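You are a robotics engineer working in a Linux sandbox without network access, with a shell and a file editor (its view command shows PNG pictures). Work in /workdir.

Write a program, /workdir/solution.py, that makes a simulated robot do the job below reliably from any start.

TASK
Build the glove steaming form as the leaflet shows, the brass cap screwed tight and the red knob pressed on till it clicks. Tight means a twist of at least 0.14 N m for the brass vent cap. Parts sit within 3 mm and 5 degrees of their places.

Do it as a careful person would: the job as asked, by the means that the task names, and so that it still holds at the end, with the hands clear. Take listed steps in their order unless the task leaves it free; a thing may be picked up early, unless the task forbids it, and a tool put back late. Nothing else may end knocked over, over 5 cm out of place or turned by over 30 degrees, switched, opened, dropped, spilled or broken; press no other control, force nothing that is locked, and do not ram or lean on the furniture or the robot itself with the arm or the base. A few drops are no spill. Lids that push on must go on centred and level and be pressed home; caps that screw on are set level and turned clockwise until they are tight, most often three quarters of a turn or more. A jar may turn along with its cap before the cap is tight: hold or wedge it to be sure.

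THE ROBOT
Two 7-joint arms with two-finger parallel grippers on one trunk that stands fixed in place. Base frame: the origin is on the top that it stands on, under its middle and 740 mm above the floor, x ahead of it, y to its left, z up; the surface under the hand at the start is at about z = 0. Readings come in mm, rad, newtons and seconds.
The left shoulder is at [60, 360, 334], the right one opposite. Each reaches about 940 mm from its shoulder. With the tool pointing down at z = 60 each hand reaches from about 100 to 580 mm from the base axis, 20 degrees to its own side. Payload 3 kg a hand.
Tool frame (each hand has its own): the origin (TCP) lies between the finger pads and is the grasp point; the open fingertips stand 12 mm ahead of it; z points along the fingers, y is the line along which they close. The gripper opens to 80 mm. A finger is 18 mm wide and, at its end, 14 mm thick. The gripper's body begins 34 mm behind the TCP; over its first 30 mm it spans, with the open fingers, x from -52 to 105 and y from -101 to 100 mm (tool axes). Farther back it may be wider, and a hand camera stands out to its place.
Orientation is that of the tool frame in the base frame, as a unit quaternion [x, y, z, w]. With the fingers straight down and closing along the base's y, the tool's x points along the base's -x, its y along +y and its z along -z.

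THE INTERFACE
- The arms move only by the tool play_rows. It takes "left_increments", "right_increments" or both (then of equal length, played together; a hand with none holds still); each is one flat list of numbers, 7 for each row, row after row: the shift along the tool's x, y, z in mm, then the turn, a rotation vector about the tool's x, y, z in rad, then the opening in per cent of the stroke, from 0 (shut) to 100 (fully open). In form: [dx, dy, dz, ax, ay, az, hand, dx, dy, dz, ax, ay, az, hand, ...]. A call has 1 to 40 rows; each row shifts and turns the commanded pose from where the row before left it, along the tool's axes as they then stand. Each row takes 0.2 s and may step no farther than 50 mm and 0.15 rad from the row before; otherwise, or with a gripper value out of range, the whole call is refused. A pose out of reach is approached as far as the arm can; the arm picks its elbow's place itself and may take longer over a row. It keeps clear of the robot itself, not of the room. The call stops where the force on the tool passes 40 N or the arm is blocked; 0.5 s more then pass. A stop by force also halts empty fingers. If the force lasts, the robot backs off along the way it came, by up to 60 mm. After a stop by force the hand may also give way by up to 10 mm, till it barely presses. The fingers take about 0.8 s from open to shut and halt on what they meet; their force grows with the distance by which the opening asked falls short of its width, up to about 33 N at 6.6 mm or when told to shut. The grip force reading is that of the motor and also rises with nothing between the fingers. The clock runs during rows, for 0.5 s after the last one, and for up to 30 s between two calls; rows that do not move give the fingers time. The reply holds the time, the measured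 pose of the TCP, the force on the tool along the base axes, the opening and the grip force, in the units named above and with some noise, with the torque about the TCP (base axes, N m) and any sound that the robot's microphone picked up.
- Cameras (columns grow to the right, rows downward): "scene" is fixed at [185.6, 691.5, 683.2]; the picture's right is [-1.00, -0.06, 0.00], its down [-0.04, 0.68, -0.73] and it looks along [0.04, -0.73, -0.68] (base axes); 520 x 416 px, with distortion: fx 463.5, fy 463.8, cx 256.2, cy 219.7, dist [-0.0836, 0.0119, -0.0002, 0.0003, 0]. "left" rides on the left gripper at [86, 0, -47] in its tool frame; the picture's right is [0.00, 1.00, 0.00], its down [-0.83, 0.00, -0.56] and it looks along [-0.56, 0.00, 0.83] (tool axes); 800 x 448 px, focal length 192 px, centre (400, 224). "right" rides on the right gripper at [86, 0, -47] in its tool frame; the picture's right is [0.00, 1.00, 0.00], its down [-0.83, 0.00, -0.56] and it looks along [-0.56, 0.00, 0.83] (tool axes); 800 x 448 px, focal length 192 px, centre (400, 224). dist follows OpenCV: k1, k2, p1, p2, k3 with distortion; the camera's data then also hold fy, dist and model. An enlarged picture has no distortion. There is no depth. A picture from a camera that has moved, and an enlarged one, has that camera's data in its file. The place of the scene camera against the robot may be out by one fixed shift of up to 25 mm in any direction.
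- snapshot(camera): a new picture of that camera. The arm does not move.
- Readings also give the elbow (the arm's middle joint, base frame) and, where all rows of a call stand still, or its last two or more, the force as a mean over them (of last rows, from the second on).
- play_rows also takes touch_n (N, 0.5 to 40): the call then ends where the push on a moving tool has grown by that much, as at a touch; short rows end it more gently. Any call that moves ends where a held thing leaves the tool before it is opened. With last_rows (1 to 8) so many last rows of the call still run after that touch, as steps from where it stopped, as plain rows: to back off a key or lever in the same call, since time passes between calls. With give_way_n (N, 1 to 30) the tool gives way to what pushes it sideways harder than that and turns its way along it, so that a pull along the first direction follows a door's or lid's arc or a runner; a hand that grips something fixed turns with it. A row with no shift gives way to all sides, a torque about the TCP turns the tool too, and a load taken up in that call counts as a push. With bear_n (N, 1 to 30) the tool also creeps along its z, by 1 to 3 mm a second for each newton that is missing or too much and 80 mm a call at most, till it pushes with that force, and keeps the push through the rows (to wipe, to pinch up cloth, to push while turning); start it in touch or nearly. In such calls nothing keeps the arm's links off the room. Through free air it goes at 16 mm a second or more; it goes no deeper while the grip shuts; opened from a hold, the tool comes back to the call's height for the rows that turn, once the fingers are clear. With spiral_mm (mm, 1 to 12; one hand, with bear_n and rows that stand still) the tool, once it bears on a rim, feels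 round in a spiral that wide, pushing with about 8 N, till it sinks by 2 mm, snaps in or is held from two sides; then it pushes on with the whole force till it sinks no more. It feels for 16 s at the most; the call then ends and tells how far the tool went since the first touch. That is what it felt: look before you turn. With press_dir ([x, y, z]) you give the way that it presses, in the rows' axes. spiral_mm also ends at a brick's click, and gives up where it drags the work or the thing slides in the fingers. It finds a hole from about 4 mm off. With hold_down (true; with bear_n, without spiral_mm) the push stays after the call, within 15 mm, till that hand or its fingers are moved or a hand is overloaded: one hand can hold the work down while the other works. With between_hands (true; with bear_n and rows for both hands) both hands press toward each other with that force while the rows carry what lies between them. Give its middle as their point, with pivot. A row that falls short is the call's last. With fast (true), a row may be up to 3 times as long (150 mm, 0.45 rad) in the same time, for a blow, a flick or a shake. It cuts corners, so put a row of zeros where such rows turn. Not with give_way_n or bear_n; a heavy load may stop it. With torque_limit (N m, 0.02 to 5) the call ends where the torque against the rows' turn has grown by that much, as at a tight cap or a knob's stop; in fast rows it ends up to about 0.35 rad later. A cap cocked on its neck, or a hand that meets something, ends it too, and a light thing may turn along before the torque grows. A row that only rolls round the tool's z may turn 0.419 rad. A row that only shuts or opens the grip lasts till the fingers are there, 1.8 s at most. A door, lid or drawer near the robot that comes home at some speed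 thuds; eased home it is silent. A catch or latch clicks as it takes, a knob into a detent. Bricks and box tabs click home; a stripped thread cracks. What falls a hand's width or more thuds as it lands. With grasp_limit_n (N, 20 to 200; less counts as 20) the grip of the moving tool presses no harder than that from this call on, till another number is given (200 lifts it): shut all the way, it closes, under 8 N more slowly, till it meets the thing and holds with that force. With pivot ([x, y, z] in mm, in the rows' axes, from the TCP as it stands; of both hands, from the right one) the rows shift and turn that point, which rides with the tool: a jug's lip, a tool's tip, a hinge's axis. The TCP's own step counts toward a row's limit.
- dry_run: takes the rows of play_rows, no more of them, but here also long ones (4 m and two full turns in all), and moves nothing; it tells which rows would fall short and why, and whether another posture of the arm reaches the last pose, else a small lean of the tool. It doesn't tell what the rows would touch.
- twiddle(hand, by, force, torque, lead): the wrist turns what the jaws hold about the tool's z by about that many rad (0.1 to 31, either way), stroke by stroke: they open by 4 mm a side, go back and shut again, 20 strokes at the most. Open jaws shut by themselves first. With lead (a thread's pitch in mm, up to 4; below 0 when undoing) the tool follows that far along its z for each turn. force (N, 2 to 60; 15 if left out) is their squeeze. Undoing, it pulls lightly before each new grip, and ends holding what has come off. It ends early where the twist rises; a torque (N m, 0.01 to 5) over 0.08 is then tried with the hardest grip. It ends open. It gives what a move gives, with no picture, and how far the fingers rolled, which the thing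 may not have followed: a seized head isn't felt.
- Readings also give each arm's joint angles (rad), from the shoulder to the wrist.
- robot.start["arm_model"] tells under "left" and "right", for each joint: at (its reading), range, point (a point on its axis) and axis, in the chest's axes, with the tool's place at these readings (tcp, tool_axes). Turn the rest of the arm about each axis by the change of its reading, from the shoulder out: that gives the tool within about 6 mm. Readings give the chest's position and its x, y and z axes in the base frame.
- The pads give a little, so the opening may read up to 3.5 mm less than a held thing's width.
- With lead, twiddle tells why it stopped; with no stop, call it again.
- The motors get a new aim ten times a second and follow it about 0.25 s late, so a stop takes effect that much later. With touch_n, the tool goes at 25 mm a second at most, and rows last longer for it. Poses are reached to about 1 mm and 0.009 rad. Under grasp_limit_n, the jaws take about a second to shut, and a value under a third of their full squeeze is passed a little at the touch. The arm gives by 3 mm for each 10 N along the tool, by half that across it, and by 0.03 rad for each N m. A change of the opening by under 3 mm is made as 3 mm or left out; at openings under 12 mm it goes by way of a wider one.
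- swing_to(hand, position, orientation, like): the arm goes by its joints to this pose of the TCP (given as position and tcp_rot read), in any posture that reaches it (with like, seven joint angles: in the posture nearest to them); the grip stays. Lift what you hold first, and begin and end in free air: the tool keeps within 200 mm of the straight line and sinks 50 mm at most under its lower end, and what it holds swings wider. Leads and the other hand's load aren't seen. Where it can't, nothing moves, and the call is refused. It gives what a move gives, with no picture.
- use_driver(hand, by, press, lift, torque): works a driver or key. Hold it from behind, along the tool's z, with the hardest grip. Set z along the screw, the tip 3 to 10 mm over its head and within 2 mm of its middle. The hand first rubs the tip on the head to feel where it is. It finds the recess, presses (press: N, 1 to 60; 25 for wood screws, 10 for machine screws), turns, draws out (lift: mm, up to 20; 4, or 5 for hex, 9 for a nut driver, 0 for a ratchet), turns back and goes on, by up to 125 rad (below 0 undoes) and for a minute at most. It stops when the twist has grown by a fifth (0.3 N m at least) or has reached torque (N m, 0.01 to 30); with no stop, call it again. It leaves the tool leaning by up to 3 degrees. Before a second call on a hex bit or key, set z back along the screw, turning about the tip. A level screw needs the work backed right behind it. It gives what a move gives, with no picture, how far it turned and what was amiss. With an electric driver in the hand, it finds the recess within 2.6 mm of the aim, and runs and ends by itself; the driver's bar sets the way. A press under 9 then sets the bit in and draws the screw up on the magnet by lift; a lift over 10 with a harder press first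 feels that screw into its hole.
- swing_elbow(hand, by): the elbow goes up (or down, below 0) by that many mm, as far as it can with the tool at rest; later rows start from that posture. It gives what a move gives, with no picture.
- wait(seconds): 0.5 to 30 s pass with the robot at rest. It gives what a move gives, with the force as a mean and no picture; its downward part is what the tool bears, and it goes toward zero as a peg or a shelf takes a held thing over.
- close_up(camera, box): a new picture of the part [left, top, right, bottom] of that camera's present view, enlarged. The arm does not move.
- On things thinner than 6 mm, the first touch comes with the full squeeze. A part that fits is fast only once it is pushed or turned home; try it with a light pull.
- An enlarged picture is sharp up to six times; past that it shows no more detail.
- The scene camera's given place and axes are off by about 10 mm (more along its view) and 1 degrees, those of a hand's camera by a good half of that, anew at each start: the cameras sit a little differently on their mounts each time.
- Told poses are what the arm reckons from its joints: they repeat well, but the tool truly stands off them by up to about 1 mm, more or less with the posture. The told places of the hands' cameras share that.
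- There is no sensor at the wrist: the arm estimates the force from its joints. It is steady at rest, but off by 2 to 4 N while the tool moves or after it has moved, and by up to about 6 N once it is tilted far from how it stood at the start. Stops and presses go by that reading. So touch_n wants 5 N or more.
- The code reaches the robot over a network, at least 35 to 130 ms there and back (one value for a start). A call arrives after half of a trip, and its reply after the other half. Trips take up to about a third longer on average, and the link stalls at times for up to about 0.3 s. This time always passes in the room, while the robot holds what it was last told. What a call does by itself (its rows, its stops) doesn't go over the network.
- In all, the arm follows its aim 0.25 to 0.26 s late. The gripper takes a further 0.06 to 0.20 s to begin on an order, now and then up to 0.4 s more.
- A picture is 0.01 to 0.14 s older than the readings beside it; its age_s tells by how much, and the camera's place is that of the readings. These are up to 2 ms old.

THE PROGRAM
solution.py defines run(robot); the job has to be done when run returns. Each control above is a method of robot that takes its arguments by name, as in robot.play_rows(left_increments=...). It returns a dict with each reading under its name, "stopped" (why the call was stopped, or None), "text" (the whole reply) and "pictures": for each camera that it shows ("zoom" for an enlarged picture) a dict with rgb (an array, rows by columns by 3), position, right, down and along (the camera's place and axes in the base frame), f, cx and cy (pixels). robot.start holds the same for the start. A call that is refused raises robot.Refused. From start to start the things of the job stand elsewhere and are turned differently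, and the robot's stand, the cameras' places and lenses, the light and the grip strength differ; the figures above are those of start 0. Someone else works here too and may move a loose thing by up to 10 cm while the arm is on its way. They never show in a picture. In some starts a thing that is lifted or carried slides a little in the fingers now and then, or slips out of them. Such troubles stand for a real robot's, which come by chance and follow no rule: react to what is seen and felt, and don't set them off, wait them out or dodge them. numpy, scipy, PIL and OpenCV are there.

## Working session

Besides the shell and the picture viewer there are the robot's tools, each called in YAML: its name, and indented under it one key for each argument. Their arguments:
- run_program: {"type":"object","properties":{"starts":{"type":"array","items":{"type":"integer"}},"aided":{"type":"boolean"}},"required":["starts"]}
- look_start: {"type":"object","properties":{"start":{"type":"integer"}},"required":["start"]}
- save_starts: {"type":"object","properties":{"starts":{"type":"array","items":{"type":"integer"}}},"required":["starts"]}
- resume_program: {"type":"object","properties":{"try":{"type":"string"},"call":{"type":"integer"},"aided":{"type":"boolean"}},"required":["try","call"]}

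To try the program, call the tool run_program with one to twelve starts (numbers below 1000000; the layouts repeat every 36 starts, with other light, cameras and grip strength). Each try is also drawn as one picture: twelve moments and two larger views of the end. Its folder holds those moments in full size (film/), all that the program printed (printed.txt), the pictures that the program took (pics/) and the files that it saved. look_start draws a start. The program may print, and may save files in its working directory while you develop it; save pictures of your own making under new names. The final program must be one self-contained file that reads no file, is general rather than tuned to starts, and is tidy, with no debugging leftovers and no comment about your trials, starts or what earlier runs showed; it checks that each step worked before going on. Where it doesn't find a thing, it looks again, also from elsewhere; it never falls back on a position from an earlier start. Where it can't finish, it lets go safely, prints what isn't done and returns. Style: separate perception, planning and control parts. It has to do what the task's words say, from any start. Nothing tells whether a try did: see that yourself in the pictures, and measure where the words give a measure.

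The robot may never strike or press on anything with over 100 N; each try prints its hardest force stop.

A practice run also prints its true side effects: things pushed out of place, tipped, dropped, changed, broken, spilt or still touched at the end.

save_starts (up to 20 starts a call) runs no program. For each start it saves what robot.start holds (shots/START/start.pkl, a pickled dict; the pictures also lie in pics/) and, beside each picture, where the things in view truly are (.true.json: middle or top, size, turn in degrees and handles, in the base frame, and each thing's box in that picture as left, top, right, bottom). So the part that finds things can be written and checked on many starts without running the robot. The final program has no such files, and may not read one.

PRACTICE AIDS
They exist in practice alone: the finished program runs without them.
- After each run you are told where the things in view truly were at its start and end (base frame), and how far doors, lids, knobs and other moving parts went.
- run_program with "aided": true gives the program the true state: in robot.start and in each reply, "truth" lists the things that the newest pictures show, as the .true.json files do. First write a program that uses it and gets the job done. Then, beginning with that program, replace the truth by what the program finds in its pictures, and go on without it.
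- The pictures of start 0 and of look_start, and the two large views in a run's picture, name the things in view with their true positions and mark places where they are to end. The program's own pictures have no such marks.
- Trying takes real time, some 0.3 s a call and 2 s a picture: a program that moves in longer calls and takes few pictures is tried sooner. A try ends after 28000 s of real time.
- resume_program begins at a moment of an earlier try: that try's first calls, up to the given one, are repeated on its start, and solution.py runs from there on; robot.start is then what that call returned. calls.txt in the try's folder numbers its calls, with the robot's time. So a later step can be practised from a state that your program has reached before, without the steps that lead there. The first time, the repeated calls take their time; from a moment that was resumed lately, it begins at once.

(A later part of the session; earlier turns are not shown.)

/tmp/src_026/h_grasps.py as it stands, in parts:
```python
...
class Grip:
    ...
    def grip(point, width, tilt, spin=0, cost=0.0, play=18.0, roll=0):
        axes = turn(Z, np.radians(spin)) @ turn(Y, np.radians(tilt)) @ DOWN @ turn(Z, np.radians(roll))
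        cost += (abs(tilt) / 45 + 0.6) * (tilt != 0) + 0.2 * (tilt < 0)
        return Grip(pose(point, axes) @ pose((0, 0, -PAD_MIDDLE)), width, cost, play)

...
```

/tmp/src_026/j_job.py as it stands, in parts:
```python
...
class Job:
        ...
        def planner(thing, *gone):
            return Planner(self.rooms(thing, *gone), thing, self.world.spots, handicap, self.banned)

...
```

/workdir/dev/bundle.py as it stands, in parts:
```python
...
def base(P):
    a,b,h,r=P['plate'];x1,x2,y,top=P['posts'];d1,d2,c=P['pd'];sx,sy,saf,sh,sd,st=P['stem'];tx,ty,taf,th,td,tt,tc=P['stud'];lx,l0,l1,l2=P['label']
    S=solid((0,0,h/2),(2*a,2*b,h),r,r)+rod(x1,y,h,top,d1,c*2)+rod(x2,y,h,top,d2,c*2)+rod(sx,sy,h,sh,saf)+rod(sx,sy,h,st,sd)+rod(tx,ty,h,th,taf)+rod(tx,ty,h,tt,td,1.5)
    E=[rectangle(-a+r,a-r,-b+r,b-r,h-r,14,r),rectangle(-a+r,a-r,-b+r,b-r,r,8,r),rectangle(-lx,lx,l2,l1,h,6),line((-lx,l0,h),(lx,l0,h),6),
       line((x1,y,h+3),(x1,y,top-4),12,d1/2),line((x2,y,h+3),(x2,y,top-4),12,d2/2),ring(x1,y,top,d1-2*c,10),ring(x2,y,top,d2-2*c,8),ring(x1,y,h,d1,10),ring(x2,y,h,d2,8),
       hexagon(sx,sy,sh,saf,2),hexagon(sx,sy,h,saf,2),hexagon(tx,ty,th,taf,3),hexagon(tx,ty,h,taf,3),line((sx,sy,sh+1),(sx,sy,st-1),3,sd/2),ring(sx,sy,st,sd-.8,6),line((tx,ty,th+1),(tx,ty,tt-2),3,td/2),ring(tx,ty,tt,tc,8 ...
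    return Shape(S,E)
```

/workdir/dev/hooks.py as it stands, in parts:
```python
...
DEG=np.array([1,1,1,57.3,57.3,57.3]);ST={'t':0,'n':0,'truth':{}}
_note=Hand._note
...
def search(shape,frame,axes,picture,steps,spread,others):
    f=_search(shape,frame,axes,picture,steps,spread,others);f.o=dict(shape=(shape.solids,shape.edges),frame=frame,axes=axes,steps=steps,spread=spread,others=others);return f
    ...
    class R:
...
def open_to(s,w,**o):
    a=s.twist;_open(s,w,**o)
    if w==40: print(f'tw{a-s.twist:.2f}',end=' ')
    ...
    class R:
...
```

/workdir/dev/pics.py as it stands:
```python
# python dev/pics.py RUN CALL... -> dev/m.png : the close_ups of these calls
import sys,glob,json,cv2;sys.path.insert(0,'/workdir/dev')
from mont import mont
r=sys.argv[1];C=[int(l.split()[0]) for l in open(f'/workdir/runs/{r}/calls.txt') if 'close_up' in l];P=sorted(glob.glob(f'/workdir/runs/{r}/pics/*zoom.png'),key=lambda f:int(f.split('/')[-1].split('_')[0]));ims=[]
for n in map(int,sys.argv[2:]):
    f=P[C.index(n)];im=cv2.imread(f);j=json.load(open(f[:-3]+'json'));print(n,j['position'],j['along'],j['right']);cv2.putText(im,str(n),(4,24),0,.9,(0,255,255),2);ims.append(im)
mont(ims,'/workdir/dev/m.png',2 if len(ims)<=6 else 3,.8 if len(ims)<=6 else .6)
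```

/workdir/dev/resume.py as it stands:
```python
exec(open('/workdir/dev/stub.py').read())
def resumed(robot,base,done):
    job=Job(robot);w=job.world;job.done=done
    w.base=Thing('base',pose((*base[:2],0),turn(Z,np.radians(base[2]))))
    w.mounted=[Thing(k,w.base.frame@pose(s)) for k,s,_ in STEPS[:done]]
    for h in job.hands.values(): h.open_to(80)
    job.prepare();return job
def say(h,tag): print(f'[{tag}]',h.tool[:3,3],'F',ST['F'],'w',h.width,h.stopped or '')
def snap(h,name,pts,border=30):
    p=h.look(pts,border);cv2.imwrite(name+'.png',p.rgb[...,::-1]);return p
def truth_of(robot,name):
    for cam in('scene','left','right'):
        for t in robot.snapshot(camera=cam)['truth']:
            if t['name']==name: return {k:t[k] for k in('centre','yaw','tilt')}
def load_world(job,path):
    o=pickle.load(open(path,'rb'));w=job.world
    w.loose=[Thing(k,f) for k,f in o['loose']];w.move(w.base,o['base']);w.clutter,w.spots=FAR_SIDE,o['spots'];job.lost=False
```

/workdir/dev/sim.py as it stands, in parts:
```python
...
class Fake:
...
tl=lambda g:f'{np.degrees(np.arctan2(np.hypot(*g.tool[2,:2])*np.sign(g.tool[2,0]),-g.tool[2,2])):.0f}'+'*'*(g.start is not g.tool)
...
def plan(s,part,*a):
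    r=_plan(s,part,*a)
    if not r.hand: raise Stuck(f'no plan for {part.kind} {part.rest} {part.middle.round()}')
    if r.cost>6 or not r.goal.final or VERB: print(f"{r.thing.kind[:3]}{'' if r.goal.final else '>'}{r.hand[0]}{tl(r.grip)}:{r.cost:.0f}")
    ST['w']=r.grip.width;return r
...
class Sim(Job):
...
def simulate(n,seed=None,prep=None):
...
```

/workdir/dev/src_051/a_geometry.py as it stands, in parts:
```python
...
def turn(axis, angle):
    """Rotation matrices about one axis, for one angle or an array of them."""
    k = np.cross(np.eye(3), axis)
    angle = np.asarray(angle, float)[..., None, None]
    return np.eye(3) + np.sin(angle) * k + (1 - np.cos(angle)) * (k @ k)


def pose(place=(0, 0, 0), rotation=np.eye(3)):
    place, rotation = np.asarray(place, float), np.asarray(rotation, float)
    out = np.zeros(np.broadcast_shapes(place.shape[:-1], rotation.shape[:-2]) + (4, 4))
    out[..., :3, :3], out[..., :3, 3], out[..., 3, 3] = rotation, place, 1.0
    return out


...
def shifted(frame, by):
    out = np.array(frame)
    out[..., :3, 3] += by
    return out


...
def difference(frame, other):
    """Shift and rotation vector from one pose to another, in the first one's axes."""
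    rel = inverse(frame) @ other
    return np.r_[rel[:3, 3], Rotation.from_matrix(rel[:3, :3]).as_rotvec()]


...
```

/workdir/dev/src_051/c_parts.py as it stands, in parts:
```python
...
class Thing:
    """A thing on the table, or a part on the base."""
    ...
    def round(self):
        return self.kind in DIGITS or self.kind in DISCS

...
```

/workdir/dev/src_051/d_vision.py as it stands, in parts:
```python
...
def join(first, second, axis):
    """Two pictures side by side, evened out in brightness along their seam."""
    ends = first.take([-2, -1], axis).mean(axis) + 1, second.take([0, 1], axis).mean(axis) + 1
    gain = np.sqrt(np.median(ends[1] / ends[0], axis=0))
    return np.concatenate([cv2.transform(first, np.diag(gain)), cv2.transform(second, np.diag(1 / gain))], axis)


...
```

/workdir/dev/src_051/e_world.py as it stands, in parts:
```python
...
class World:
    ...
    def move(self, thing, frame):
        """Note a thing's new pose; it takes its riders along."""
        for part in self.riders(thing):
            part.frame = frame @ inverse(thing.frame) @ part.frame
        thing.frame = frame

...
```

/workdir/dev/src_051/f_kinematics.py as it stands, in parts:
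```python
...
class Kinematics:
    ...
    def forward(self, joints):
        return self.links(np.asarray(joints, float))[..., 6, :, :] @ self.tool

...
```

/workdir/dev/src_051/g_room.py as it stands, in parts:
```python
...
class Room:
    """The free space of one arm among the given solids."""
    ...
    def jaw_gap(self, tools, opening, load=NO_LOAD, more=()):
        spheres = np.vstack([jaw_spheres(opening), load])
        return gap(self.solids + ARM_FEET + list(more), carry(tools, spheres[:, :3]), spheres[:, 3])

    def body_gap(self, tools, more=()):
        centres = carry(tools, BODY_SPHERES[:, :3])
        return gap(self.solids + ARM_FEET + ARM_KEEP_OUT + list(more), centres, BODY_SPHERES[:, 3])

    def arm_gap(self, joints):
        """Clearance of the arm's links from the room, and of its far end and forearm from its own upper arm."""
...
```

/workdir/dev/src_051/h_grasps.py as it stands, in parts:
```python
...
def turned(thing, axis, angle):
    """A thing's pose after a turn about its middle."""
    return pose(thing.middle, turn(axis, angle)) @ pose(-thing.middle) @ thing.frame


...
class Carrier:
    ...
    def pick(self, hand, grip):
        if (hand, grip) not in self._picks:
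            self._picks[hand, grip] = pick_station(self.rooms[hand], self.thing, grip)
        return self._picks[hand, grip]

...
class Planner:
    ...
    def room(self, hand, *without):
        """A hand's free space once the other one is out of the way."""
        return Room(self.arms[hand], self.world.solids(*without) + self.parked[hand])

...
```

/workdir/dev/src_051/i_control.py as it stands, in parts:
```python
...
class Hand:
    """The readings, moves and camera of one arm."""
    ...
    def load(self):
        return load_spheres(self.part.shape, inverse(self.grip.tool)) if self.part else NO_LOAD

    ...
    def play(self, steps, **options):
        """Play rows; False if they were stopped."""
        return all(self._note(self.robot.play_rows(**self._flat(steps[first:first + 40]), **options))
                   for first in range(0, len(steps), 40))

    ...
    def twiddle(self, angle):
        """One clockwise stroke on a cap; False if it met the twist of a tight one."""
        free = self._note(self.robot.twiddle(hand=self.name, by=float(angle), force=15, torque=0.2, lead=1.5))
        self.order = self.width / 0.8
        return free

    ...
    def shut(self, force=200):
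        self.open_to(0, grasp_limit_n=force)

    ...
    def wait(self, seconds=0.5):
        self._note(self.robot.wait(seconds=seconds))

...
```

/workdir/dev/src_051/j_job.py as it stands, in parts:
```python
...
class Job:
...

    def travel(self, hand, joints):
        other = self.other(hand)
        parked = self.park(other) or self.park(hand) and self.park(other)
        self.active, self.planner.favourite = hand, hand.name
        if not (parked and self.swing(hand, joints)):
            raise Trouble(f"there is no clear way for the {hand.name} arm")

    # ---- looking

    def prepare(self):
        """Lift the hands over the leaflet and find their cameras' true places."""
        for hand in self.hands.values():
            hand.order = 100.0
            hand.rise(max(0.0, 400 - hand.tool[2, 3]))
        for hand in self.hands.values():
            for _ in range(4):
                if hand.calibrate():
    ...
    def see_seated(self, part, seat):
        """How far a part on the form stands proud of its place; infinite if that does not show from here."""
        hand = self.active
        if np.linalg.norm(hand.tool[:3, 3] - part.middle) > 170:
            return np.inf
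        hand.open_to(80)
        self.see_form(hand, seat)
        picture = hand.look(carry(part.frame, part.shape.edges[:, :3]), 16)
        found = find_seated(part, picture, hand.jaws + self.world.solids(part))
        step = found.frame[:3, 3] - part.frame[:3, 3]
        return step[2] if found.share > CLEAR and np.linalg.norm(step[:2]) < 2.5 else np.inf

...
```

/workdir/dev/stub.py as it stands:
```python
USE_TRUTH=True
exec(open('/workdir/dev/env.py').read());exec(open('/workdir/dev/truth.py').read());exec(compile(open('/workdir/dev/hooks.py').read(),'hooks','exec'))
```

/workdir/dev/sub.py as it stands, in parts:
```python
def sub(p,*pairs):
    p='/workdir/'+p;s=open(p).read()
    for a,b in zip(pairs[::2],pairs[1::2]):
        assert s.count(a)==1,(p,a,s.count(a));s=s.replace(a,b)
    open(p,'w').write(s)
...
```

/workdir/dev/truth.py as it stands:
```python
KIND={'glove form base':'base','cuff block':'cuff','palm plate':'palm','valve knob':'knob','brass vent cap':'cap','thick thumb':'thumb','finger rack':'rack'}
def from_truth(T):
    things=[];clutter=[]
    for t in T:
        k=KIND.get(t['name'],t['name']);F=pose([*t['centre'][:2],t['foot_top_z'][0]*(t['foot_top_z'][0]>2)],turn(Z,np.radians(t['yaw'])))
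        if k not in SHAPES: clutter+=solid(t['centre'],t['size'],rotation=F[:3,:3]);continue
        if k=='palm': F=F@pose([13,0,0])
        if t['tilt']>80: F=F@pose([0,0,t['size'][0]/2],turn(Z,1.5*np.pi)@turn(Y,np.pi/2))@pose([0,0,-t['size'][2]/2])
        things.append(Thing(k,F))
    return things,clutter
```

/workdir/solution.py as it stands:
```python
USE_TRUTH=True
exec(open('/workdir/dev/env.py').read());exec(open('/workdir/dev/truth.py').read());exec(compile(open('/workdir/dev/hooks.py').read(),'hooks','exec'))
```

View /workdir/dev/m.png

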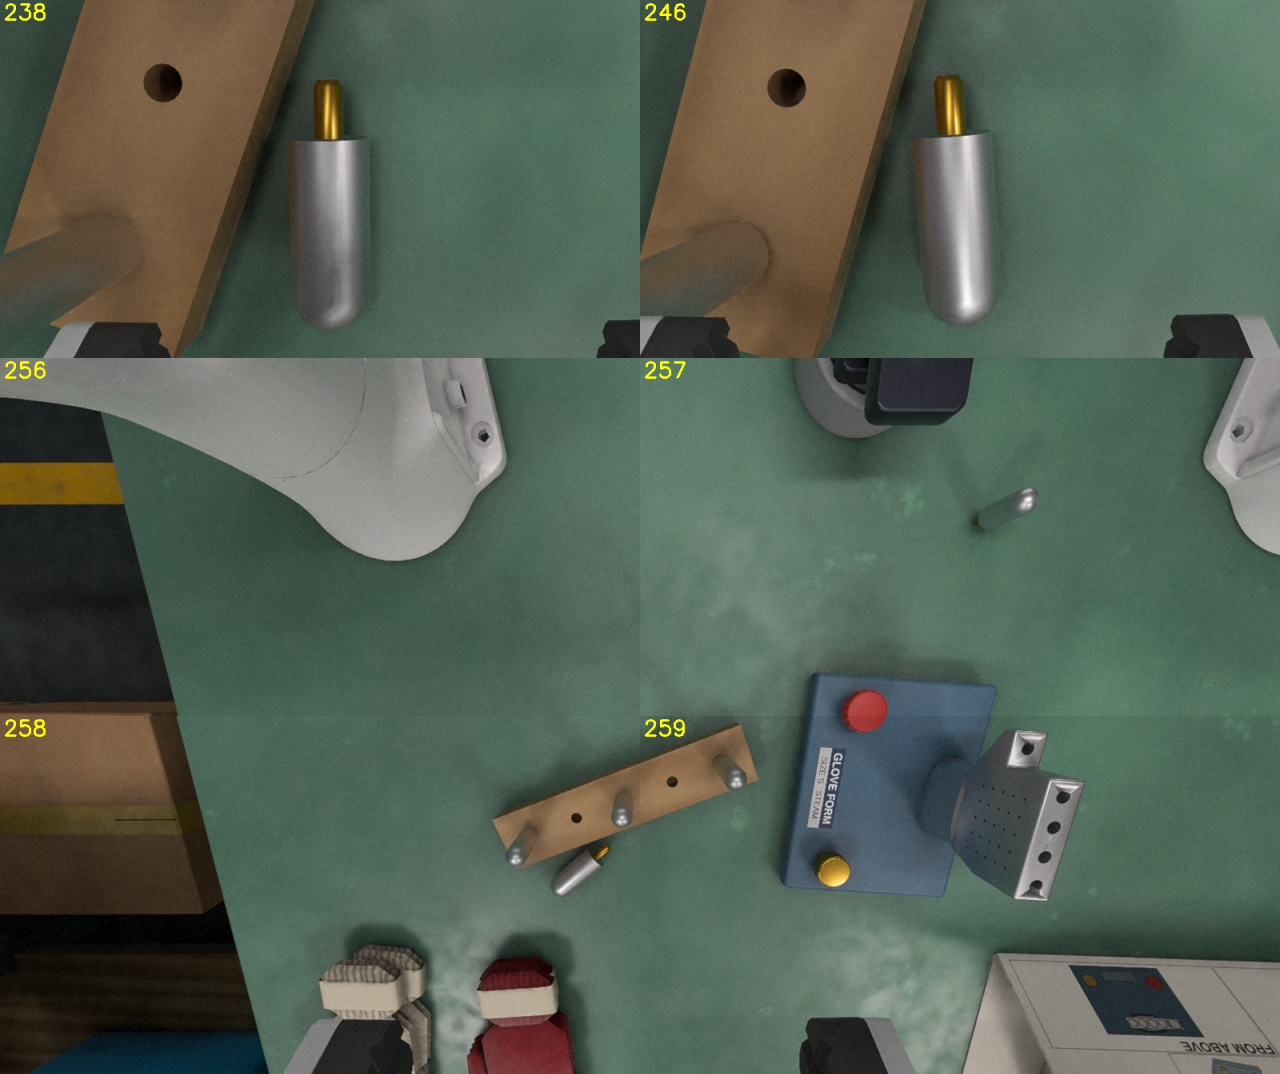

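```bash
cd /workdir; export OMP_NUM_THREADS=1 OPENBLAS_NUM_THREADS=1; cat > dev/t_ends.py <<'E'
import sys;A=sys.argv[1:];__name__='x'
exec(open('/workdir/dev/sim.py').read())
_route=Room.route
def route(s,a,b,o,load=NO_LOAD):
    T=s.arm.forward(b[None]);g=(s.jaw_gap(T,o,load)[0],s.body_gap(T)[0],s.arm_gap(b[None])[0])
    if min(g)<5: print(f'END({sys._getframe(3).f_code.co_name} w{o:.0f} {g[0]:.0f},{g[1]:.0f},{g[2]:.0f})')
    return _route(s,a,b,o,load)
Room.route=route
for n in map(int,A): simulate(n)
E
(python dev/t_ends.py 35 30 11 12 5 8 25 24 > /tmp/e1.txt 2>&1 &) ; python dev/t_ends.py 31 33 16 9 10 0 22 28 3 7; sleep 20; cat /tmp/e1.txt
cat > /tmp/t.py <<'E'
import sys;__name__='x'
exec(open('/workdir/dev/sim.py').read())
o=pickle.load(open('/workdir/runs/052_start179/world1.pkl','rb'));R=np.random.default_rng(0)
for tr in range(6):
    job=Sim(Fake(35));w=job.world;w.base=Thing('base',o['base']);w.loose=[Thing(k,f) for k,f in o['loose']];w.clutter,w.spots=o['clutter'],o['spots']
    for kk,seat,_ in STEPS[:4]:
        t=[t for t in w.loose if t.kind==kk][0];w.loose.remove(t);t.frame=w.base.frame@pose(seat);w.mounted.append(t)
    t=[t for t in w.loose if t.kind=='thumb'][0];t.frame=shifted(turned(t,Z,R.normal(0,.04)),(*R.normal(0,.7,2),0));job.planner.favourite='right'
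    p=job.planner.plan(t,*STEPS[4][1:]);room=job.planner.room(p.hand);T=room.arm.forward(p.pick.joints[None])
    print(p.thing.kind,p.hand,tl(p.grip),f'{p.cost:.1f} opening {p.grip.opening:.0f}',T[0,:3,3],'gap 80:',room.jaw_gap(T,80),'own:',room.jaw_gap(T,p.grip.opening),room.body_gap(T))
E
python /tmp/t.py
```

```text
31 ok 22s thu>l60*:10 END(mount w17 2,40,40) 
33 ok 15s capl-30*:7 thur60*:6 END(mount w17 2,40,40) 
16 ok 18s kno>r-15:9 cufr45:7 thul-60*:6 END(mount w17 2,40,40) 
9 ok 35s cuf>l15:5 thu>l125*:9 END(mount w17 2,14,40) 
10 ok 19s thu>l125:7 END(mount w17 2,40,40) 
0 ok 44s cap>r55*:11 knor15:8 END(mount w17 2,40,40) 
22 ok 20s cuf>l60:9 END(mount w17 2,40,40) 
28 ok 28s thu>l110*:8 thu>r60:3 END(mount w17 2,40,40) 
3 ok 22s thur-90:9 END(mount w17 2,40,40) 
7 ok 26s thu>l-110:7 END(mount w17 2,40,40) 
35 ok 43s med>r-52:5 thu>r-75*:7 END(mount w17 2,40,40) 
30 ok 20s thu>l60*:8 END(mount w17 2,40,40) 
11 ok 17s thu>l60*:8 END(mount w17 2,40,40) 
12 ok 13s END(mount w17 2,40,40) 
5 ok 21s thu>l60*:9 END(mount w17 2,40,40) 
8 ok 19s cufr0:6 thul-60*:7 END(mount w17 2,40,40) 
25 ok 17s thu>l75*:7 END(mount w17 2,40,40) 
24 ok 16s thur75*:9 END(mount w17 2,40,40) 
thu>r-60*:7
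thumb right -60* 6.9 opening 69 [ 422.39 -221.62   77.89] gap 80: [13.96] own: [18.87] [32.68]
thu>r-60*:7
thumb right -60* 7.0 opening 69 [ 422.1  -221.84   77.89] gap 80: [13.59] own: [18.54] [32.67]
thu>r-52:7
thumb right -52 7.1 opening 32 [ 407.91 -233.74   78.  ] gap 80: [-2.91] own: [18.68] [35.52]
thu>l-84:10
thumb left -84 9.7 opening 0 [ 366.78 -172.15   76.86] gap 80: [30.56] own: [23.6] [37.34]
thu>r-90:10
thumb right -90 10.2 opening 80 [ 393.52 -219.76   74.86] gap 80: [22.45] own: [22.45] [35.18]
thu>r-60*:8
thumb right -60* 8.0 opening 69 [ 421.84 -223.42   77.89] gap 80: [12.52] own: [17.24] [32.08]
```

```bash
cd /workdir; python - <<'E'
import sys;sys.path.insert(0,'dev')
from sub import sub,cut
sub('src/j_job.py','''    # ---- looking
''','''    def spread(self, hand, joints):
        """Open the jaws out of the camera's view, as far as there is room for that here and at another posture."""
        room, tools = self.planner.room(hand.name), np.array([hand.tool, hand.arm.forward(joints)])
        hand.open_to(max(range(80, 0, -10), key=lambda opening: min(*room.jaw_gap(tools, opening), 8)))

    # ---- looking
''','''            return np.inf
        hand.open_to(80)
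''','''            return np.inf
        self.spread(hand, hand.joints)
''','''        hand.open_to(80)
        self.travel(hand, plan.pick.joints)''','''        self.spread(hand, plan.pick.joints)
        self.travel(hand, plan.pick.joints)''','''        hand.open_to(80)
        self.travel(hand, station.joints)''','''        self.spread(hand, station.joints)
        self.travel(hand, station.joints)''')
E
python - <<'E'
import glob,re
out=[]
for f in sorted(glob.glob('/workdir/runs/0[345]*/log.txt')):
    t=open(f).read();m=re.search(r'((?:tw-?[\d.]+ )+)t=\d+\.\.\d+ cpu [\d.]+ screw',t)
    if m:
        pre=t[:m.end()];out.append((float(m[1].split()[-1][2:]),f.split('/')[-2][:3]+':'+f.split('/')[-2][9:],[x for x in re.findall(r'tw(-?[\d.]+)',pre)[:-1] if float(x)>.06]))
out.sort();print(' '.join(f'{a}({b}{c or ""})' for a,b,c in out))
E
sed -n 1,24p runs/052_start194/log.txt | cut -c1-170; python dev/pics.py 051_start194 63 64 65 69 185 186 189 223 224
```

```text
0.17(033:62) 0.17(049:169['0.13', '0.15', '0.10', '0.13']) 0.18(033:69['0.13', '0.16', '0.16', '0.15']) 0.18(042:55) 0.18(047:144) 0.18(047:146) 0.18(047:147) 0.19(033:41['0.17', '0.15', '0.14']) 0.19(033:59['0.10', '0.16', '0.15', '0.14', '0.16', '0.15', '0.13', '0.16', '0.09', '0.16']) 0.19(041:109) 0.19(052:194) 0.2(049:165) 0.2(049:173) 0.2(049:174) 0.2(052:196['0.09']) 0.21(033:38) 0.21(047:145) 0.21(047:159['0.08']) 0.21(049:167) 0.21(049:176) 0.22(033:68['0.08', '0.17']) 0.22(041:111) 0.22(048:164) 0.22(048:233) 0.23(033:61) 0.23(041:127) 0.23(047:151) 0.24(044:53['0.08']) 0.24(047:150) 0.24(052:179) 0.24(052:193) 0.25(047:149) 0.26(049:170) 0.26(049:175) 0.27(033:58['0.16']) 0.27(041:116) 0.27(044:89) 0.27(049:172) 0.28(044:51) 0.29(033:63) 0.29(048:197) 0.29(049:168) 0.3(052:195) 0.31(041:115) 0.31(048:162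) 0.31(048:181) 0.31(052:192) 0.32(033:70) 0.33(042:53) 0.36(033:64['0.11']) 0.36(049:166) 0.37(047:148) 0.38(047:161) 0.41(033:65['0.10']) 0.43(044:87) 0.44(049:171) 0.46(048:163)
t=2..2 cpu 1.1 calibrate True [-1.51 -3.79  3.17  0.58 -0.5  -0.25]
t=2..2 cpu 0.7 calibrate True [-6.32  0.22 -9.21  0.52  0.65 -1.21]
t=2..24 cpu 15.7 survey 
t=24..24 cpu 1.5 plan == cap  left tilt -15 cost 3.4 final True
    #1 loose 1.5 0.4 -0.1 0.0 -0.0 -0.0 s0.91 n39
t=24..60 cpu 0.2 grasp True w=27.3
    #2 held -0.3 -0.1 -0.3 0.1 -0.1 0.0 s1.00 n34
    #3 held -0.1 -0.0 0.0 -0.1 -0.4 -0.0 s0.88 n30
    #4 form 0.4 -0.2 0.1 -0.0 0.0 -0.1 s0.94 n66
    #5 held -0.0 -0.0 0.0 -0.2 0.1 0.0 s0.91 n31
t=67..78 cpu 0.1 lower proud 4.1
tw0.02     #6 form 0.2 -0.1 0.0 -0.0 -0.0 0.0 s1.00 n33
    #7 form -0.0 -0.1 -0.1 0.0 -0.0 0.1 s0.99 n80
    #8 seated 0.1 -0.2 4.3 -0.6 0.1 -0.0 s0.84 n38
t=80..82 cpu 0.3 see_seated cap 4.3
    #9 form 0.1 -0.1 -0.3 0.0 0.0 -0.1 s0.77 n86
tw0.00     t=244 l [274. -28.  45.] F=[-1.3, -1.0, 0.7] w=42.5 heard=None the twist at the wrist rose to the torque asked for
tw0.19 t=82..252 cpu 0.8 screw 
    #10 form 0.2 -0.1 -0.2 -0.0 0.0 -0.1 s0.78 n88
    #11 seated -0.2 -0.1 -0.3 0.0 0.1 -0.0 s0.79 n37
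t=252..253 cpu 0.2 see_seated cap -0.3
t=253..253 cpu 0.3 plan == knob  left tilt 15 cost 1.9 final True
    #12 loose 1.7 -0.4 -0.0 0.0 -0.0 0.0 s0.74 n37
t=253..269 cpu 0.2 grasp True w=31.2
63 [369.4, -35.2, 115.9] [-0.7505, 0.0562, -0.6585] [-0.0726, -0.9974, -0.0025]
64 [369.4, -35.2, 115.9] [-0.7505, 0.0563, -0.6585] [-0.0727, -0.9974, -0.0025]Traceback (most recent call last):
  File "/workdir/dev/pics.py", line 6, in <module>
    f=P[C.index(n)];im=cv2.imread(f);j=json.load(open(f[:-3]+'json'));print(n,j['position'],j['along'],j['right']);cv2.putText(im,str(n),(4,24),0,.9,(0,255,255),2);ims.append(im)
        ~~~~~~~^^^
ValueError: 65 is not in list
```

View /workdir/dev/m.png

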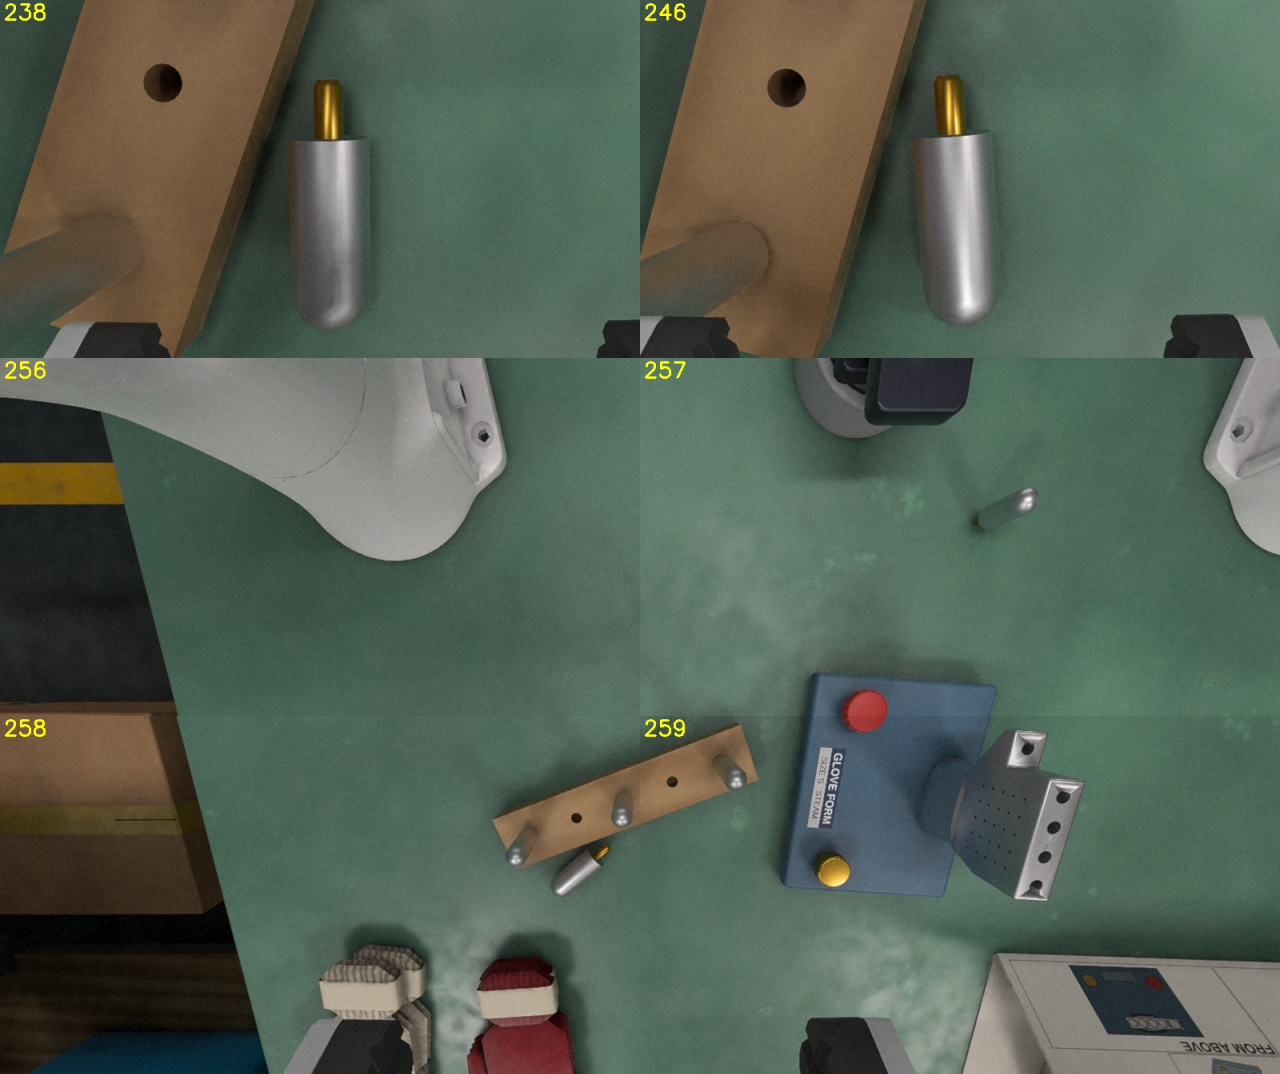

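```bash
cd /workdir; grep -n twiddle runs/052_start194/calls.txt | tail -3; cat > dev/p_tw.py <<'E'
exec(open('/workdir/dev/resume.py').read())
def run(robot):
    h=Hand(robot,'left');R={}
    def cap():
        for t in robot.snapshot(camera='left')['truth']:
            if 'cap' in t['name']: return t['yaw'],t['centre'][2]
    def mz():
        r=robot.wait(seconds=.5);h._note(r);R['r']=r;return r['left_torque'][2]
    start=h.tool;print('cap',cap(),h.tool[:3,3],h.joints,[k for k in robot.start if 'left' in k])
    for i in range(2):
        h.move(start);r=robot.twiddle(hand='left',by=float(np.radians(80)),force=15,torque=0.2,lead=1.5);h._note(r);h.order=h.width/.8
        print('twiddle',h.stopped[:30],cap(),(difference(start,h.tool)*DEG).round(1))
        if h.stopped: break
    print('noise',[mz() for _ in range(8)])
    for dz in (0,-2.5,2.5):
        h.open_to(40);h.move(shifted(start,dz*Z));m0=mz();h.shut();print('dz',dz,h.tool[2,3],'open',m0,'shut',mz(),'w',h.width,'grip',R['r']['left_grip_force'],R['r']['left_force'])
        out=[]
        for k in range(6):
            h.play([np.array([0,0,0,0,0,.025])]);out.append((h.twist,mz()))
        print('   ',out,'then',mz(),mz(),'w',h.width,R['r']['left_force']);h.open_to(40);print('   opened',h.twist,mz(),cap())
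E
cp dev/p_tw.py solution.py
```

```text
96:96 216.1 s twiddle
98:98 226.6 s twiddle
100:100 244.3 s twiddle
```

resume_program:
  try: "052_start194"
  call: 99
  aided: true

```text
start 194: the program ran to its end; ended at 318 s after 78 calls; force stops 0; side effects: none; picture: runs/053_start194/film.png
truly, at the start (base frame, mm): glove form base middle [348.0, -56.0, 49.0], turned -170.0 degrees; cuff block middle [201.0, 211.0, 23.0], turned 59.0 degrees; palm plate middle [361.0, 264.0, 41.0], turned 84.0 degrees; medium finger middle [316.0, -406.0, 46.0], turned -93.0 degrees; long finger middle [325.0, -227.0, 53.0], turned -93.0 degrees; medium finger middle [321.0, -316.0, 46.0], turned -93.0 degrees; short finger middle [535.0, -200.0, 31.0], turned 50.0 degrees; thick thumb middle [207.0, -383.0, 11.0], turned -30.0 degrees; valve knob middle [418.0, -367.0, 9.0], turned 152.0 degrees; leaflet middle [563.0, 275.0, 133.0], turned -81.0 degrees; banded glove pair middle [582.0, -535.0, 30.0], turned -91.0 degrees; banded glove pair middle [590.0, -379.0, 30.0], turned -86.0 degrees; banded glove pair middle [577.0, -528.0, 10.0], turned -97.0 degrees; banded glove pair middle [591.0, -380.0, 10.0], turned -84.0 degrees; finger rack middle [321.0, -316.0, 11.0], turned -93.0 degrees
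truly, at the end (base frame, mm): glove form base middle [348.0, -56.0, 49.0], turned -170.0 degrees; cuff block middle [201.0, 211.0, 23.0], turned 59.0 degrees; medium finger middle [316.0, -406.0, 46.0], turned -93.0 degrees; long finger middle [325.0, -227.0, 53.0], turned -93.0 degrees; medium finger middle [321.0, -316.0, 46.0], turned -93.0 degrees; short finger middle [535.0, -200.0, 31.0], turned 50.0 degrees; thick thumb middle [207.0, -383.0, 11.0], turned -30.0 degrees; valve knob middle [418.0, -367.0, 9.0], turned 152.0 degrees; brass vent cap middle [274.0, -29.0, 38.0], turned 125.0 degrees; finger rack middle [321.0, -316.0, 11.0], turned -93.0 degrees; leaflet middle [563.0, 275.0, 133.0], turned -81.0 degrees
cap (165.0, 38.0) [273.9 -28.6  44.7] [ 0.83  0.35  0.19  2.55 -0.26  0.26  0.66] ['left_position', 'left_tcp_rot', 'left_force', 'left_torque', 'left_grip_width', 'left_grip_force', 'left_joint angles', 'left_elbow', "left joints allow a turn about the tool's z of"]
    t=245 l [274. -29.  45.] F=[-1.8, -0.2, 0.9] w=42.5 heard=None the twist at the wrist rose to the torque asked for
twiddle the twist at the wrist rose to (129.0, 38.0) [ 0.2 -0.1  0.   0.3 -0.1  9.1]
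noise [-0.01, -0.02, -0.01, -0.02, -0.01, -0.01, -0.01, -0.02]
tw-0.02 dz 0 44.5 open 0.01 shut 0.01 w 27.3 grip 31.7 [-1.8, -2.0, 2.1]
    [(0.18, 0.16), (0.14, 0.11), (0.24, 0.21), (0.25, 0.25), (0.3, 0.27), (0.33, 0.29)] then 0.26 0.21 w 27.3 [-2.0, -1.9, 0.8]
tw0.12    opened 0.09 0.08 (127.0, 38.0)
tw-0.01 dz -2.5 42.3 open 0.14 shut 0.1 w 27.3 grip 32.3 [-2.3, -3.2, 1.5]
    [(0.34, 0.34), (0.29, 0.26), (0.29, 0.24), (0.32, 0.28), (0.4, 0.38), (0.39, 0.37)] then 0.33 0.27 w 27.3 [-1.5, -1.1, 0.2]
tw0.11    opened 0.16 0.16 (126.0, 38.0)
tw0.03 dz 2.5 47.1 open -0.04 shut -0.08 w 26.9 grip 31.8 [-2.1, -1.2, -0.5]
    [(0.21, 0.19), (0.19, 0.12), (0.15, 0.12), (0.14, 0.12), (0.18, 0.14), (0.2, 0.21)] then 0.16 0.14 w 26.9 [-2.5, -0.1, -0.1]
tw0.15    opened -0.01 -0.01 (125.0, 38.0)
```

```bash
cd /workdir; grep -n twiddle runs/033_start59/calls.txt | tr '\n' ';' | cut -c1-600; grep -n "twist at the wrist" runs/033_start59/log.txt | head -2 | cut -c1-100; cat > dev/p_tw.py <<'E'
exec(open('/workdir/dev/resume.py').read())
def run(robot):
    name=min(HANDS,key=lambda n:robot.start[n+'_position'][2]);h=Hand(robot,name);start=h.tool
    def cap():
        for t in robot.snapshot(camera=name)['truth']:
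            if 'cap' in t['name']: return t['yaw']
    def check(angle,spin,dz=0):
        h.move(shifted(start,dz*Z));h.shut();h.move(h.tool@pose(rotation=turn(Z,angle)),spin=spin);a=h.twist;h.wait();b=h.twist;h.order=50;h.play([np.zeros(6)]);c=h.twist
        return f'{a-c:.2f}/{b-c:.2f}'
    print(name,h.tool[:3,3],'loose',cap(),[check(.15,s) for s in (.03,.03,.08,.08,.16,.16)],cap())
    for i in range(4):
        h.move(start)
        if not h.twiddle(np.radians(55)): break
    print('tight',cap())
    for s,dz in ((.03,0),(.08,0),(.16,0),(.03,-1.5),(.08,-1.5)): print(s,dz,[check(.15,s,dz) for _ in range(4)],cap())
E
cp dev/p_tw.py solution.py
```

```text
67:67 83.2 s twiddle;69:69 91.9 s twiddle;71:71 100.7 s twiddle;73:73 109.7 s twiddle;75:75 118.5 s twiddle;77:77 127.3 s twiddle;79:79 136.4 s twiddle;81:81 144.9 s twiddle;83:83 153.9 s twiddle;85:85 163.0 s twiddle;87:87 172.1 s twiddle;89:89 181.2 s twiddle;91:91 190.5 s twiddle;93:93 199.0 s twiddle;95:95 207.5 s twiddle;97:97 216.8 s twiddle;99:99 225.6 s twiddle;101:101 234.7 s twiddle;103:103 243.5 s twiddle;105:105 258.9 s twiddle;112:112 279.4 s twiddle;119:119 299.5 s twiddle;126:126 319.8 s twiddle;133:133 340.1 s twiddle;140:140 359.9 s twiddle;147:147 380.1 s twiddle;154:154 399.
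60:tw-0.01     t=259 r [340.  -4.  46.] F=[0.3, 1.0, 1.1] w=42.3 heard='' the twist at the wrist ros
61:tw0.10     t=279 r [340.  -5.  46.] F=[-0.6, 2.5, 1.1] w=43.3 heard='' the twist at the wrist ros
```

resume_program:
  try: "052_start194"
  call: 97
  aided: true

```text
start 194: the program ran to its end; ended at 384 s after 142 calls; force stops 0; side effects: none; picture: runs/054_start194/film.png
truly, at the start (base frame, mm): glove form base middle [348.0, -56.0, 49.0], turned -170.0 degrees; cuff block middle [201.0, 211.0, 23.0], turned 59.0 degrees; palm plate middle [361.0, 264.0, 41.0], turned 84.0 degrees; medium finger middle [316.0, -406.0, 46.0], turned -93.0 degrees; long finger middle [325.0, -227.0, 53.0], turned -93.0 degrees; medium finger middle [321.0, -316.0, 46.0], turned -93.0 degrees; short finger middle [535.0, -200.0, 31.0], turned 50.0 degrees; thick thumb middle [207.0, -383.0, 11.0], turned -30.0 degrees; valve knob middle [418.0, -367.0, 9.0], turned 152.0 degrees; leaflet middle [563.0, 275.0, 133.0], turned -81.0 degrees; banded glove pair middle [582.0, -535.0, 30.0], turned -91.0 degrees; banded glove pair middle [590.0, -379.0, 30.0], turned -86.0 degrees; banded glove pair middle [577.0, -528.0, 10.0], turned -97.0 degrees; banded glove pair middle [591.0, -380.0, 10.0], turned -84.0 degrees; finger rack middle [321.0, -316.0, 11.0], turned -93.0 degrees
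truly, at the end (base frame, mm): glove form base middle [348.0, -56.0, 49.0], turned -170.0 degrees; cuff block middle [201.0, 211.0, 23.0], turned 59.0 degrees; medium finger middle [316.0, -406.0, 46.0], turned -93.0 degrees; long finger middle [325.0, -227.0, 53.0], turned -93.0 degrees; medium finger middle [321.0, -316.0, 46.0], turned -93.0 degrees; short finger middle [535.0, -200.0, 31.0], turned 50.0 degrees; thick thumb middle [207.0, -383.0, 11.0], turned -30.0 degrees; valve knob middle [418.0, -367.0, 9.0], turned 152.0 degrees; brass vent cap middle [274.0, -28.0, 38.0], turned 123.0 degrees; finger rack middle [321.0, -316.0, 11.0], turned -93.0 degrees; leaflet middle [563.0, 275.0, 133.0], turned -81.0 degrees
left [273.6 -28.4  45.5] loose -116.0 ['0.01/0.01', '0.03/0.01', '0.00/0.02', '0.01/-0.02', '-0.04/-0.05', '0.01/-0.01'] -167.0
    t=274 l [274. -29.  45.] F=[-2.3, -0.7, 0.0] w=42.1 heard=None the twist at the wrist rose to the torque asked for
tight 128.0
0.03 0 ['0.22/0.17', '0.21/0.17', '0.21/0.19', '0.24/0.21'] 126.0
0.08 0 ['0.12/0.12', '0.19/0.12', '0.14/0.10', '0.06/0.05'] 123.0
0.16 0 ['0.10/0.06', '0.10/0.08', '0.09/0.08', '0.09/0.07'] 123.0
0.03 -1.5 ['0.14/0.10', '0.12/0.10', '0.04/0.07', '0.11/0.09'] 123.0
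0.08 -1.5 ['0.10/0.04', '0.11/0.08', '0.09/0.07', '0.10/0.11'] 123.0
```

```bash
cd /workdir; cat > dev/p_tw.py <<'E'
exec(open('/workdir/dev/resume.py').read())
def run(robot):
    name=min(HANDS,key=lambda n:robot.start[n+'_position'][2]);h=Hand(robot,name);start=h.tool
    def cap():
        for t in robot.snapshot(camera=name)['truth']:
            if 'cap' in t['name']: return t['yaw']
    def check(angle,ph):
        h.move(start@pose(rotation=turn(Z,ph)));h.shut();w=h.width;h.move(h.tool@pose(rotation=turn(Z,angle)),spin=.03);a=h.twist;h.order=50;h.play([np.zeros(6)]);c=h.twist
        return f'{a-c:.2f}'
    for i in range(4):
        h.move(start)
        if not h.twiddle(np.radians(55)): break
    print('tight',cap())
    for ph in (0,0,.13,.26): print(ph,' '.join(f'{a}:{check(a,ph)}' for a in (.015,.03,.05,.08,.12,.16,.2,.25,.3)),cap())
E
cp dev/p_tw.py solution.py
```

```text
(no output)
```

resume_program:
  try: "052_start194"
  call: 97
  aided: true

```text
start 194: the program ran to its end; ended at 423 s after 155 calls; force stops 0; side effects: none; picture: runs/055_start194/film.png
truly, at the start (base frame, mm): glove form base middle [348.0, -56.0, 49.0], turned -170.0 degrees; cuff block middle [201.0, 211.0, 23.0], turned 59.0 degrees; palm plate middle [361.0, 264.0, 41.0], turned 84.0 degrees; medium finger middle [316.0, -406.0, 46.0], turned -93.0 degrees; long finger middle [325.0, -227.0, 53.0], turned -93.0 degrees; medium finger middle [321.0, -316.0, 46.0], turned -93.0 degrees; short finger middle [535.0, -200.0, 31.0], turned 50.0 degrees; thick thumb middle [207.0, -383.0, 11.0], turned -30.0 degrees; valve knob middle [418.0, -367.0, 9.0], turned 152.0 degrees; leaflet middle [563.0, 275.0, 133.0], turned -81.0 degrees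; banded glove pair middle [582.0, -535.0, 30.0], turned -91.0 degrees; banded glove pair middle [590.0, -379.0, 30.0], turned -86.0 degrees; banded glove pair middle [577.0, -528.0, 10.0], turned -97.0 degrees; banded glove pair middle [591.0, -380.0, 10.0], turned -84.0 degrees; finger rack middle [321.0, -316.0, 11.0], turned -93.0 degrees
truly, at the end (base frame, mm): glove form base middle [348.0, -55.0, 49.0], turned -170.0 degrees; cuff block middle [201.0, 211.0, 23.0], turned 59.0 degrees; medium finger middle [316.0, -406.0, 46.0], turned -93.0 degrees; long finger middle [325.0, -227.0, 53.0], turned -93.0 degrees; medium finger middle [321.0, -316.0, 46.0], turned -93.0 degrees; short finger middle [535.0, -200.0, 31.0], turned 50.0 degrees; thick thumb middle [207.0, -383.0, 11.0], turned -30.0 degrees; valve knob middle [418.0, -367.0, 9.0], turned 152.0 degrees; brass vent cap middle [274.0, -28.0, 38.0], turned 123.0 degrees; finger rack middle [321.0, -316.0, 11.0], turned -93.0 degrees; leaflet middle [563.0, 275.0, 133.0], turned -81.0 degrees
    t=250 l [274. -29.  44.] F=[-0.1, 0.1, 0.4] w=42.1 heard=None the twist at the wrist rose to the torque asked for
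tight 129.0
0 0.015:0.11 0.03:0.10 0.05:0.13 0.08:0.22 0.12:0.23 0.16:0.21 0.2:0.21 0.25:0.33 0.3:0.36 123.0
0 0.015:0.25 0.03:0.28 0.05:0.23 0.08:0.21 0.12:0.19 0.16:0.14 0.2:0.23 0.25:0.37 0.3:0.35 123.0
0.13 0.015:0.15 0.03:0.17 0.05:0.16 0.08:0.28 0.12:0.27 0.16:0.39 0.2:0.31 0.25:0.27 0.3:0.18 123.0
0.26 0.015:0.38 0.03:0.38 0.05:0.33 0.08:0.30 0.12:0.25 0.16:0.17 0.2:0.17 0.25:0.12 0.3:0.14 123.0
```

resume_program:
  try: "033_start59"
  call: 102
  aided: true

```text
start 59: the program ran to its end; ended at 436 s after 153 calls; force stops 0; side effects: none; picture: runs/056_start59/film.png
truly, at the start (base frame, mm): glove form base middle [409.0, -42.0, 49.0], turned -178.0 degrees; cuff block middle [301.0, 233.0, 23.0], turned 127.0 degrees; palm plate middle [378.0, 171.0, 41.0], turned 80.0 degrees; medium finger middle [350.0, -360.0, 46.0], turned -90.0 degrees; long finger middle [350.0, -180.0, 53.0], turned -90.0 degrees; medium finger middle [350.0, -270.0, 46.0], turned -90.0 degrees; short finger middle [419.0, -167.0, 31.0], turned 17.0 degrees; thick thumb middle [420.0, -369.0, 11.0], turned 120.0 degrees; valve knob middle [169.0, -263.0, 9.0], turned -110.0 degrees; brass vent cap middle [229.0, 22.0, 8.0], turned 25.0 degrees; leaflet middle [574.0, 307.0, 133.0], turned -96.0 degrees; banded glove pair middle [590.0, -329.0, 30.0], turned -86.0 degrees; banded glove pair middle [591.0, -331.0, 10.0], turned -84.0 degrees; finger rack middle [350.0, -270.0, 11.0], turned -90.0 degrees; banded glove pair middle [582.0, -486.0, 30.0], turned -91.0 degrees; banded glove pair middle [577.0, -479.0, 10.0], turned -97.0 degrees
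truly, at the end (base frame, mm): glove form base middle [409.0, -41.0, 49.0], turned -178.0 degrees; cuff block middle [301.0, 233.0, 23.0], turned 127.0 degrees; palm plate middle [378.0, 171.0, 41.0], turned 80.0 degrees; medium finger middle [350.0, -360.0, 46.0], turned -90.0 degrees; medium finger middle [350.0, -270.0, 46.0], turned -90.0 degrees; short finger middle [419.0, -167.0, 31.0], turned 17.0 degrees; thick thumb middle [420.0, -369.0, 11.0], turned 120.0 degrees; brass vent cap middle [339.0, -4.0, 38.0], turned 12.0 degrees; finger rack middle [350.0, -270.0, 11.0], turned -90.0 degrees; leaflet middle [574.0, 307.0, 133.0], turned -96.0 degrees; banded glove pair middle [590.0, -329.0, 30.0], turned -86.0 degrees; banded glove pair middle [591.0, -331.0, 10.0], turned -84.0 degrees
    t=259 r [340.  -5.  47.] F=[0.7, 0.8, 0.9] w=42.3 heard=None the twist at the wrist rose to the torque asked for
tight 20.0
0 0.015:0.18 0.03:0.17 0.05:0.12 0.08:0.07 0.12:0.14 0.16:0.19 0.2:0.20 0.25:0.23 0.3:0.20 13.0
0 0.015:0.21 0.03:0.25 0.05:0.21 0.08:0.24 0.12:0.20 0.16:0.14 0.2:0.05 0.25:0.13 0.3:0.21 12.0
0.13 0.015:0.16 0.03:0.17 0.05:0.12 0.08:0.10 0.12:0.13 0.16:0.19 0.2:0.27 0.25:0.34 0.3:0.28 12.0
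0.26 0.015:0.15 0.03:0.20 0.05:0.26 0.08:0.33 0.12:0.32 0.16:0.26 0.2:0.24 0.25:0.17 0.3:0.19 12.0
```

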